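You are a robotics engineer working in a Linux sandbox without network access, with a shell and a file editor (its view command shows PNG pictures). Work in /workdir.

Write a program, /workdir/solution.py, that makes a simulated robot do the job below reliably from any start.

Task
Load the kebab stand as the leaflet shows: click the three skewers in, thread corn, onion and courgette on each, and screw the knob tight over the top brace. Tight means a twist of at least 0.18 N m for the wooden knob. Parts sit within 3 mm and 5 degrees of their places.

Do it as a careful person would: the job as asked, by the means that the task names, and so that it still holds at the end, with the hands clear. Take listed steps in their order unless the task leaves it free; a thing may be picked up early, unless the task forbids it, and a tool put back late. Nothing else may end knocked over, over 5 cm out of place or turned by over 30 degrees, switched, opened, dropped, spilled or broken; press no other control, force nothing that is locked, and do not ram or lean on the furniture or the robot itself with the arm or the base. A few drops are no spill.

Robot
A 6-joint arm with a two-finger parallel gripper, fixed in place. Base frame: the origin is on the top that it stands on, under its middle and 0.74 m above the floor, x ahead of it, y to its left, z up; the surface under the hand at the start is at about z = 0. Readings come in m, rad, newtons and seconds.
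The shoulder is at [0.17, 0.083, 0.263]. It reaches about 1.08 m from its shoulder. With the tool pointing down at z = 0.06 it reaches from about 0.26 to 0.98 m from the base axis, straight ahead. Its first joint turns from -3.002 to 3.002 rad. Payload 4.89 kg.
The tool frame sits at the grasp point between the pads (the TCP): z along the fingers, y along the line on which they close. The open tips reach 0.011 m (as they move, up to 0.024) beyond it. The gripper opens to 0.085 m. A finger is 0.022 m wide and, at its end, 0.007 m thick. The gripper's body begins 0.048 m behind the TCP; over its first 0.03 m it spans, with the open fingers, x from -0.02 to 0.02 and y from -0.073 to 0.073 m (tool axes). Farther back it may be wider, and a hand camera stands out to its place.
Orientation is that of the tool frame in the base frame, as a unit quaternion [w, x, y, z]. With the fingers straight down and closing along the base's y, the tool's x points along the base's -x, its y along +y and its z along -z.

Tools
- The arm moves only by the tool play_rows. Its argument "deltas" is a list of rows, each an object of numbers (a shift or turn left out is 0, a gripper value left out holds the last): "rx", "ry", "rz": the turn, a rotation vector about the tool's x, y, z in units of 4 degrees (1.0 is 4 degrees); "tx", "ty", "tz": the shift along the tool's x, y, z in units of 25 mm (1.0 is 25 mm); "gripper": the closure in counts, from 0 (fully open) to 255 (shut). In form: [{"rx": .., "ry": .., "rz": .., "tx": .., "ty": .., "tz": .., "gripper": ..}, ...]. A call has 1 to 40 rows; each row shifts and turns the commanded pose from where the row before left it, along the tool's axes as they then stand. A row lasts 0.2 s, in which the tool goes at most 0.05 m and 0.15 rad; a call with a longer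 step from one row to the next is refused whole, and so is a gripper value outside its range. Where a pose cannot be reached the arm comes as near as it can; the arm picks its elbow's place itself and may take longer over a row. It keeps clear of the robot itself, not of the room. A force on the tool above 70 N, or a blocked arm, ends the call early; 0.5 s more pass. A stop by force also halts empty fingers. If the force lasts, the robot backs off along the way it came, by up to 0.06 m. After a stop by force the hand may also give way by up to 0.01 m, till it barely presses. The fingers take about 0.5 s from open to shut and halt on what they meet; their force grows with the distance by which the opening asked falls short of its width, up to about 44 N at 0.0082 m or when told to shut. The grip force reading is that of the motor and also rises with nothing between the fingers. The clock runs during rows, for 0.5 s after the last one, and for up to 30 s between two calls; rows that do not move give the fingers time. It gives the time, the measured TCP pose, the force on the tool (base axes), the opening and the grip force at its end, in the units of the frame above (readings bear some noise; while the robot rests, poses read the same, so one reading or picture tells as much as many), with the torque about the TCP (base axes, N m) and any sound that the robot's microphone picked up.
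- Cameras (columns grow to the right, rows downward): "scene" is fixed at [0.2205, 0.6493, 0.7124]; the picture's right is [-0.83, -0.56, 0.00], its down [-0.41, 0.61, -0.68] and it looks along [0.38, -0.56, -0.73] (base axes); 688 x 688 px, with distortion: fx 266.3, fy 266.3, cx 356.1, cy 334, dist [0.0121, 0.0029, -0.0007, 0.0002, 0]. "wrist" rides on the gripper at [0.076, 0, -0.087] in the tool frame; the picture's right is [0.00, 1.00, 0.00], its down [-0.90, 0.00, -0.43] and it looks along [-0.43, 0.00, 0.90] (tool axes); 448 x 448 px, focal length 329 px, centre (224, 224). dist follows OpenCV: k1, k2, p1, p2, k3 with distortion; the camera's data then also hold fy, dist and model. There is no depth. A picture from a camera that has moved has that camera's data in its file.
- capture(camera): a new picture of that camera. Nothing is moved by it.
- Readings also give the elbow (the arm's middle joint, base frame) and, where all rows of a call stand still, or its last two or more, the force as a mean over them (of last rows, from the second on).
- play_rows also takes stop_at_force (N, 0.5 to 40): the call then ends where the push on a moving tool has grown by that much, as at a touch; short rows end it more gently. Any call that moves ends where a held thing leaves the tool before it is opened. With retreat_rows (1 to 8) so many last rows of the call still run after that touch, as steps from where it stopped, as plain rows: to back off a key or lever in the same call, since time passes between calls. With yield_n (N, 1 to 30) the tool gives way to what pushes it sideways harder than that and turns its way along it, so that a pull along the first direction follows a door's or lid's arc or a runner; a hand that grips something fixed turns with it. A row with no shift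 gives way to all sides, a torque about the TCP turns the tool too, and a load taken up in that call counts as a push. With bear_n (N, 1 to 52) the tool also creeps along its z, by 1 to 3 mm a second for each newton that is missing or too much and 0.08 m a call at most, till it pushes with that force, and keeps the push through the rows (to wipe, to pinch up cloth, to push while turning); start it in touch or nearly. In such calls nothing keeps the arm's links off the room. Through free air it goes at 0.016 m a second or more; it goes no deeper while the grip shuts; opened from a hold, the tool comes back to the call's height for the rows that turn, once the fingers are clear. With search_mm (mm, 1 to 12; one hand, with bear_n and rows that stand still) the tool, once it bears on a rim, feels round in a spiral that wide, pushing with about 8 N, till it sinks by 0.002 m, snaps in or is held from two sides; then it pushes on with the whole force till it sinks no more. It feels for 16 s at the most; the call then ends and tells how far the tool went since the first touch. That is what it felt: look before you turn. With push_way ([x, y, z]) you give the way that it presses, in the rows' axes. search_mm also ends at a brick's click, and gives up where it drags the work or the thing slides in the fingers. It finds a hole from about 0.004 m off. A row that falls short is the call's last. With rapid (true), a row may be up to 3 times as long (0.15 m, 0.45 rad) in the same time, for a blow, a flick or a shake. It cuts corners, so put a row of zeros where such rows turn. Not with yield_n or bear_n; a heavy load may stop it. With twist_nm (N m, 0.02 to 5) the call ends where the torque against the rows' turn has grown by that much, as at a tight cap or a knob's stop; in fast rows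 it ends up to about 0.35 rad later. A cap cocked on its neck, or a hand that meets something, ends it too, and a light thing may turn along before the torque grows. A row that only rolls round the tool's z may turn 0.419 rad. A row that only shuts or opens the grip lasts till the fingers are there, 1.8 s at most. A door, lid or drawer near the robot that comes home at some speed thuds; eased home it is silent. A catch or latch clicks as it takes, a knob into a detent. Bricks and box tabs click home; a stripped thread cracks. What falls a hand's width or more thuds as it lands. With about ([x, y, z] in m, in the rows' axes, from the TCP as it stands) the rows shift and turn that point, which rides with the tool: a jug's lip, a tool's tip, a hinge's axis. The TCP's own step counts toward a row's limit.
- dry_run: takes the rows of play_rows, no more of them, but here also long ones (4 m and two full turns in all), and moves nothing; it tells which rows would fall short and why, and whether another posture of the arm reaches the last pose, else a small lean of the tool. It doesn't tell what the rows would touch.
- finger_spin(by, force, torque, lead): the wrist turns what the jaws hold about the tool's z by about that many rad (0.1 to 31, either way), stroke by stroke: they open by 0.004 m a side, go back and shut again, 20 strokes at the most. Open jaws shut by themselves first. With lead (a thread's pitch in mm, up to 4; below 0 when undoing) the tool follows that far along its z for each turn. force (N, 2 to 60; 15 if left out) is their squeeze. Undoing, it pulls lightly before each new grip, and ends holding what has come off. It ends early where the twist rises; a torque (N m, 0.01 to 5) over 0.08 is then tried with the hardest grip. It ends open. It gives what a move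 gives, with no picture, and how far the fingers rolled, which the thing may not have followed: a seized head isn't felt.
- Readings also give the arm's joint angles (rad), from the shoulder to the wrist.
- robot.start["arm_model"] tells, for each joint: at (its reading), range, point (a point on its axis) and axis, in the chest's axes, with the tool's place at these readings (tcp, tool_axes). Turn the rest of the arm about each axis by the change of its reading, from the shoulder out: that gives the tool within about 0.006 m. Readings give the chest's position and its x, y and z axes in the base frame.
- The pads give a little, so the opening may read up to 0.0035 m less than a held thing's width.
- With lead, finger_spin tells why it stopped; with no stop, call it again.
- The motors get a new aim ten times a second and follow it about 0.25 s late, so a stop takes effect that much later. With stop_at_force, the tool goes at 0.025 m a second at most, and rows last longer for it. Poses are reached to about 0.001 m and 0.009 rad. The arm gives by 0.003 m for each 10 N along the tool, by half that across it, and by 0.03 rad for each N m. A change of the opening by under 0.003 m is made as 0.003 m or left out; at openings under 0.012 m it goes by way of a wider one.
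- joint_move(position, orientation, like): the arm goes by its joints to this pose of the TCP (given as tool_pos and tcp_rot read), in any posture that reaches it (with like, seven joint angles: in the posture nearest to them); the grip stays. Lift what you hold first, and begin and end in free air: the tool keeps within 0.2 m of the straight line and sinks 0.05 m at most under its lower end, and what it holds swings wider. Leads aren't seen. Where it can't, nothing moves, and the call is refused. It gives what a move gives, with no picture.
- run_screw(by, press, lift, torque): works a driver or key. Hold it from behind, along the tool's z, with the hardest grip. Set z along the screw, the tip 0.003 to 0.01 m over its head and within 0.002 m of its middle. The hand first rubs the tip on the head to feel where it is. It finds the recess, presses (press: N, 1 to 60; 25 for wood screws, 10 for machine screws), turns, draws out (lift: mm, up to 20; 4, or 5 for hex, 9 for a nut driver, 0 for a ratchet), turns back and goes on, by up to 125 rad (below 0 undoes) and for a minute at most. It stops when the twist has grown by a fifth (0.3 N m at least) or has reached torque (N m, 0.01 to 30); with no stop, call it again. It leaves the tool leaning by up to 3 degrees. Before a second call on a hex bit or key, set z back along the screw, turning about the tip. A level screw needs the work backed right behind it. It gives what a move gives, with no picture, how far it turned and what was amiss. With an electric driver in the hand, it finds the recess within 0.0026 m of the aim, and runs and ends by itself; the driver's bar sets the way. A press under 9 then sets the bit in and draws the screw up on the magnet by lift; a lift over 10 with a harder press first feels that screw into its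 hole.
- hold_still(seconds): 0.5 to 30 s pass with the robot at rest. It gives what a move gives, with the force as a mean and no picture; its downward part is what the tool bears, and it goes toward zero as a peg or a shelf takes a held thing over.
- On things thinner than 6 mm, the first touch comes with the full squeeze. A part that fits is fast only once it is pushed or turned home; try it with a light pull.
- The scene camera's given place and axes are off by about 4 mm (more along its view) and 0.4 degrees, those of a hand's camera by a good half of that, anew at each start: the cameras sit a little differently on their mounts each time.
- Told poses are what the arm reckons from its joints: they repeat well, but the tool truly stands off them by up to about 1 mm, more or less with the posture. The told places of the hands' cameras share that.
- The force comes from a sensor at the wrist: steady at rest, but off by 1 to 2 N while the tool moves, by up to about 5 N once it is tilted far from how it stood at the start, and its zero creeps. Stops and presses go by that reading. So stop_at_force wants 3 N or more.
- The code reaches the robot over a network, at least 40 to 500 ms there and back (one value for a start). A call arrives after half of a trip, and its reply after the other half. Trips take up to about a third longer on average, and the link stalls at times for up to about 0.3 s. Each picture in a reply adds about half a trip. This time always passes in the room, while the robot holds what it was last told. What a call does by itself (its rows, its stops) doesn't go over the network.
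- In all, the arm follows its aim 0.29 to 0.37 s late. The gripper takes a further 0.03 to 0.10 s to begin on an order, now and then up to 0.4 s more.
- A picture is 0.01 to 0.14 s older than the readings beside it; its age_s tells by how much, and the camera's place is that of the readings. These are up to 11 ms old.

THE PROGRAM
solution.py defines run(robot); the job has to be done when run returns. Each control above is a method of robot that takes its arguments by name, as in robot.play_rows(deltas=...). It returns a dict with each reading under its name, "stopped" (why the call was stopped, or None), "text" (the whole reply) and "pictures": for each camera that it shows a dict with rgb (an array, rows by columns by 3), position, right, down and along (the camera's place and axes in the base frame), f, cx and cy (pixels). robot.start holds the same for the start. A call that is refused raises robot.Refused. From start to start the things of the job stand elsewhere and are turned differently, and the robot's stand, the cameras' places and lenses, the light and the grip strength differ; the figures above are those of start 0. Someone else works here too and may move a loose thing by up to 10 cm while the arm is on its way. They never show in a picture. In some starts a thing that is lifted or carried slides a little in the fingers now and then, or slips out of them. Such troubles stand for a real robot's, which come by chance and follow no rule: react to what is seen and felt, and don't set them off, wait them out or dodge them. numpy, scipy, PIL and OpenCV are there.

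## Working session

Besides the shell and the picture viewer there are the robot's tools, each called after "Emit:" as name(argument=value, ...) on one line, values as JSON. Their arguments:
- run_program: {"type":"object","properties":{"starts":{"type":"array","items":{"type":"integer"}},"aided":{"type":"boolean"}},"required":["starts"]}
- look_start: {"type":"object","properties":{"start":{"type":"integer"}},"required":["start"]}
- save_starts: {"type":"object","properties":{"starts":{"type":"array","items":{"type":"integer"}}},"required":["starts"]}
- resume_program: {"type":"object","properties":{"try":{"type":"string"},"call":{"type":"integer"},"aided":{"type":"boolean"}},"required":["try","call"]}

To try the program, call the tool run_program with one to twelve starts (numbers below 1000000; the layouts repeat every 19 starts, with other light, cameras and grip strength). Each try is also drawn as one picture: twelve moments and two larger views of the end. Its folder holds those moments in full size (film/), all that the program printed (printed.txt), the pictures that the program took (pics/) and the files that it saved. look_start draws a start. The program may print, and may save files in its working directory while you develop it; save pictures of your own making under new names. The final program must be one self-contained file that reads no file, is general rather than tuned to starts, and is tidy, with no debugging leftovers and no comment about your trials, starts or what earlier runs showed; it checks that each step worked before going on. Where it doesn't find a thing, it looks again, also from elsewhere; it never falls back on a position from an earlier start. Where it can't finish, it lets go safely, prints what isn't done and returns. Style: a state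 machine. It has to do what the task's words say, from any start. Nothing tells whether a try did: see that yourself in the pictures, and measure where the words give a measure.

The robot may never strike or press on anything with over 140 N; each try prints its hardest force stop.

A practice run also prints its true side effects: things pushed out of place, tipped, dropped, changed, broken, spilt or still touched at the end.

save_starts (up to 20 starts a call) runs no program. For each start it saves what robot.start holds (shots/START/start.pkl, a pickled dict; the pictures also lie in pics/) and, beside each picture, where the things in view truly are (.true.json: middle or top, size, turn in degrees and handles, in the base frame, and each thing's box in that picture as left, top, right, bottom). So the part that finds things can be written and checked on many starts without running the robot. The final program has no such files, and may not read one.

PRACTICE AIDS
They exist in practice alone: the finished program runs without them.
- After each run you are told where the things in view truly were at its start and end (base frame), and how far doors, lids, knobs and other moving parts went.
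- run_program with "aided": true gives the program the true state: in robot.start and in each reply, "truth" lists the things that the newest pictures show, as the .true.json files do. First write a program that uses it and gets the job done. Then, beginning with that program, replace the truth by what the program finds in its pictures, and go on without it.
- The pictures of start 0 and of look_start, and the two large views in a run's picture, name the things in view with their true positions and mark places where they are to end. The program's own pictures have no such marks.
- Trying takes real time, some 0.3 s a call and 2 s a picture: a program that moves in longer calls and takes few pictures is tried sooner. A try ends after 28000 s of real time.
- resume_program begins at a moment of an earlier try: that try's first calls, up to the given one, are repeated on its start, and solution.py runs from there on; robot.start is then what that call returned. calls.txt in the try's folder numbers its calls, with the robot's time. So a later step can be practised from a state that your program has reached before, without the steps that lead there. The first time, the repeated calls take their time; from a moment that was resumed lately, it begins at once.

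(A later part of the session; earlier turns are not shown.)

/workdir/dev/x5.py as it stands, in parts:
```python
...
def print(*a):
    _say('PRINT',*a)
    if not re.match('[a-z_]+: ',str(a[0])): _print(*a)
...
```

View /workdir/dev/v.png

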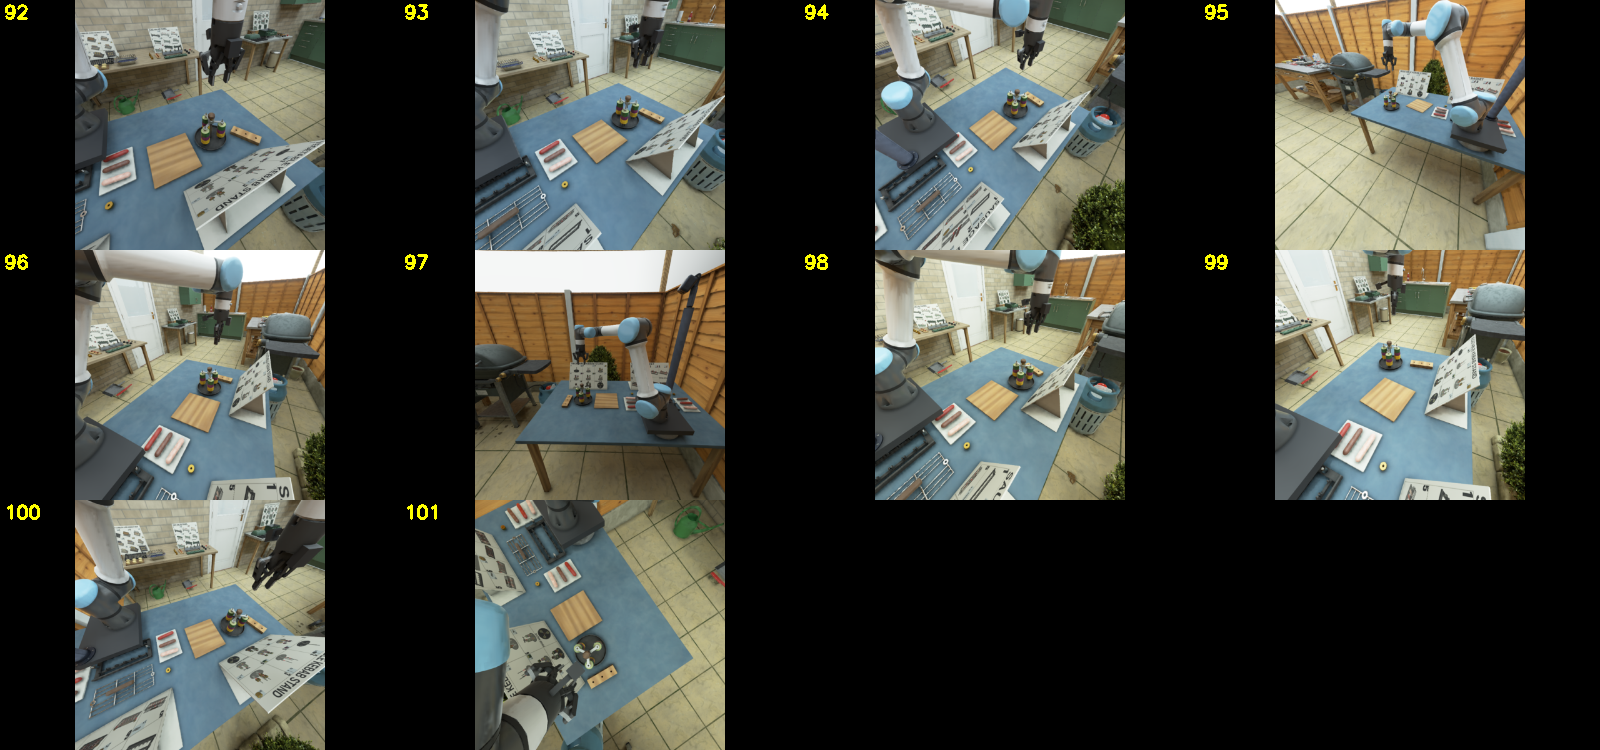

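View /workdir/runs/060_start93/film.png

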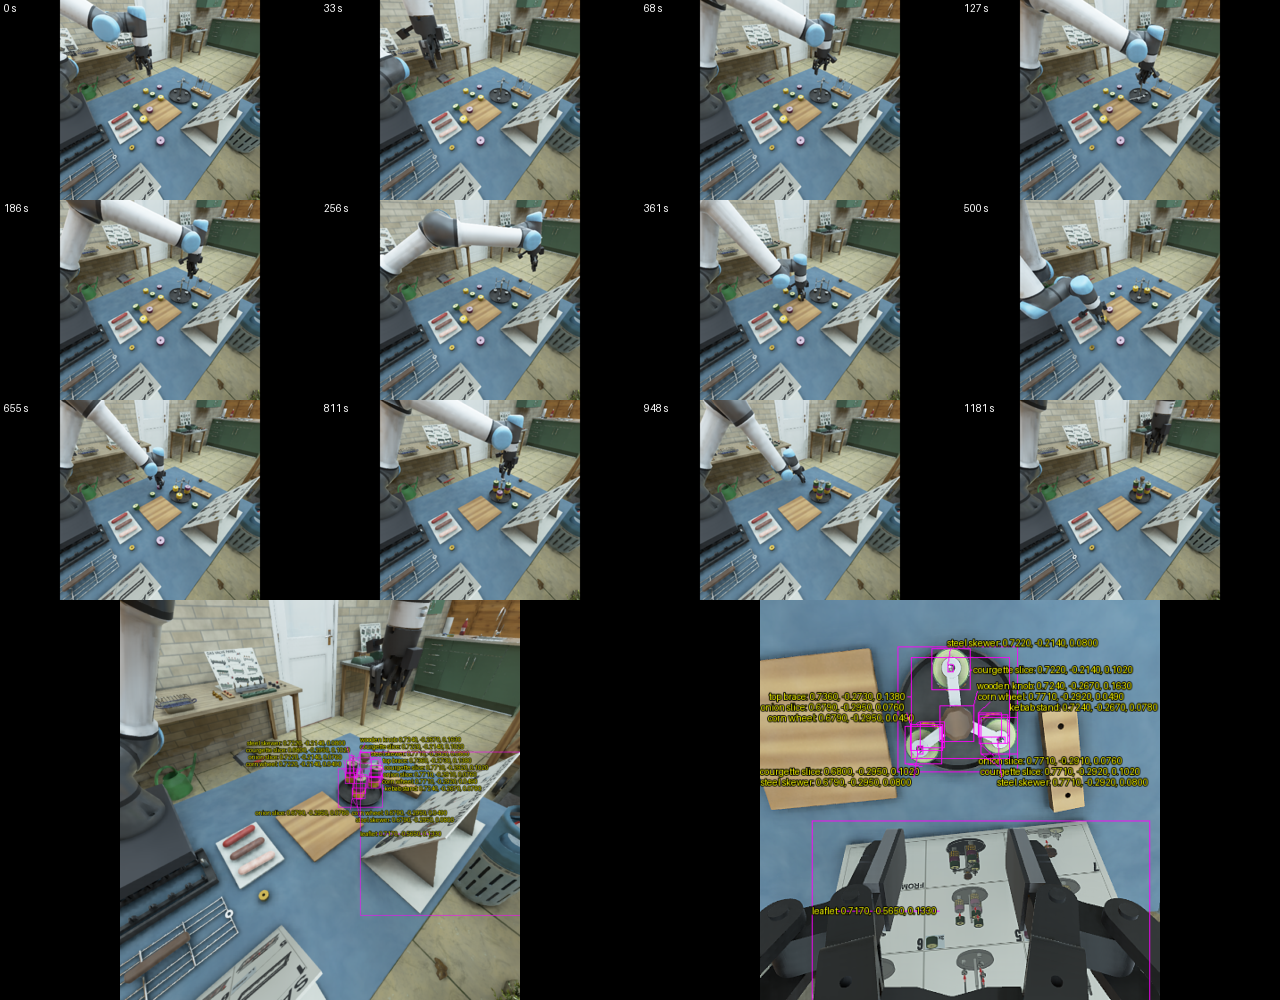

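```bash
cd /workdir && cmp solution.py runs/060_start101/solution.py && echo "identical to last tried build" && python3 -c "import ast;ast.parse(open('solution.py').read());print('parses')" && wc -l solution.py && ls runs | tail -12
```

```text
identical to last tried build
parses
1969 solution.py
058_start88
059_start88
060_start100
060_start101
060_start92
060_start93
060_start94
060_start95
060_start96
060_start97
060_start98
060_start99
```

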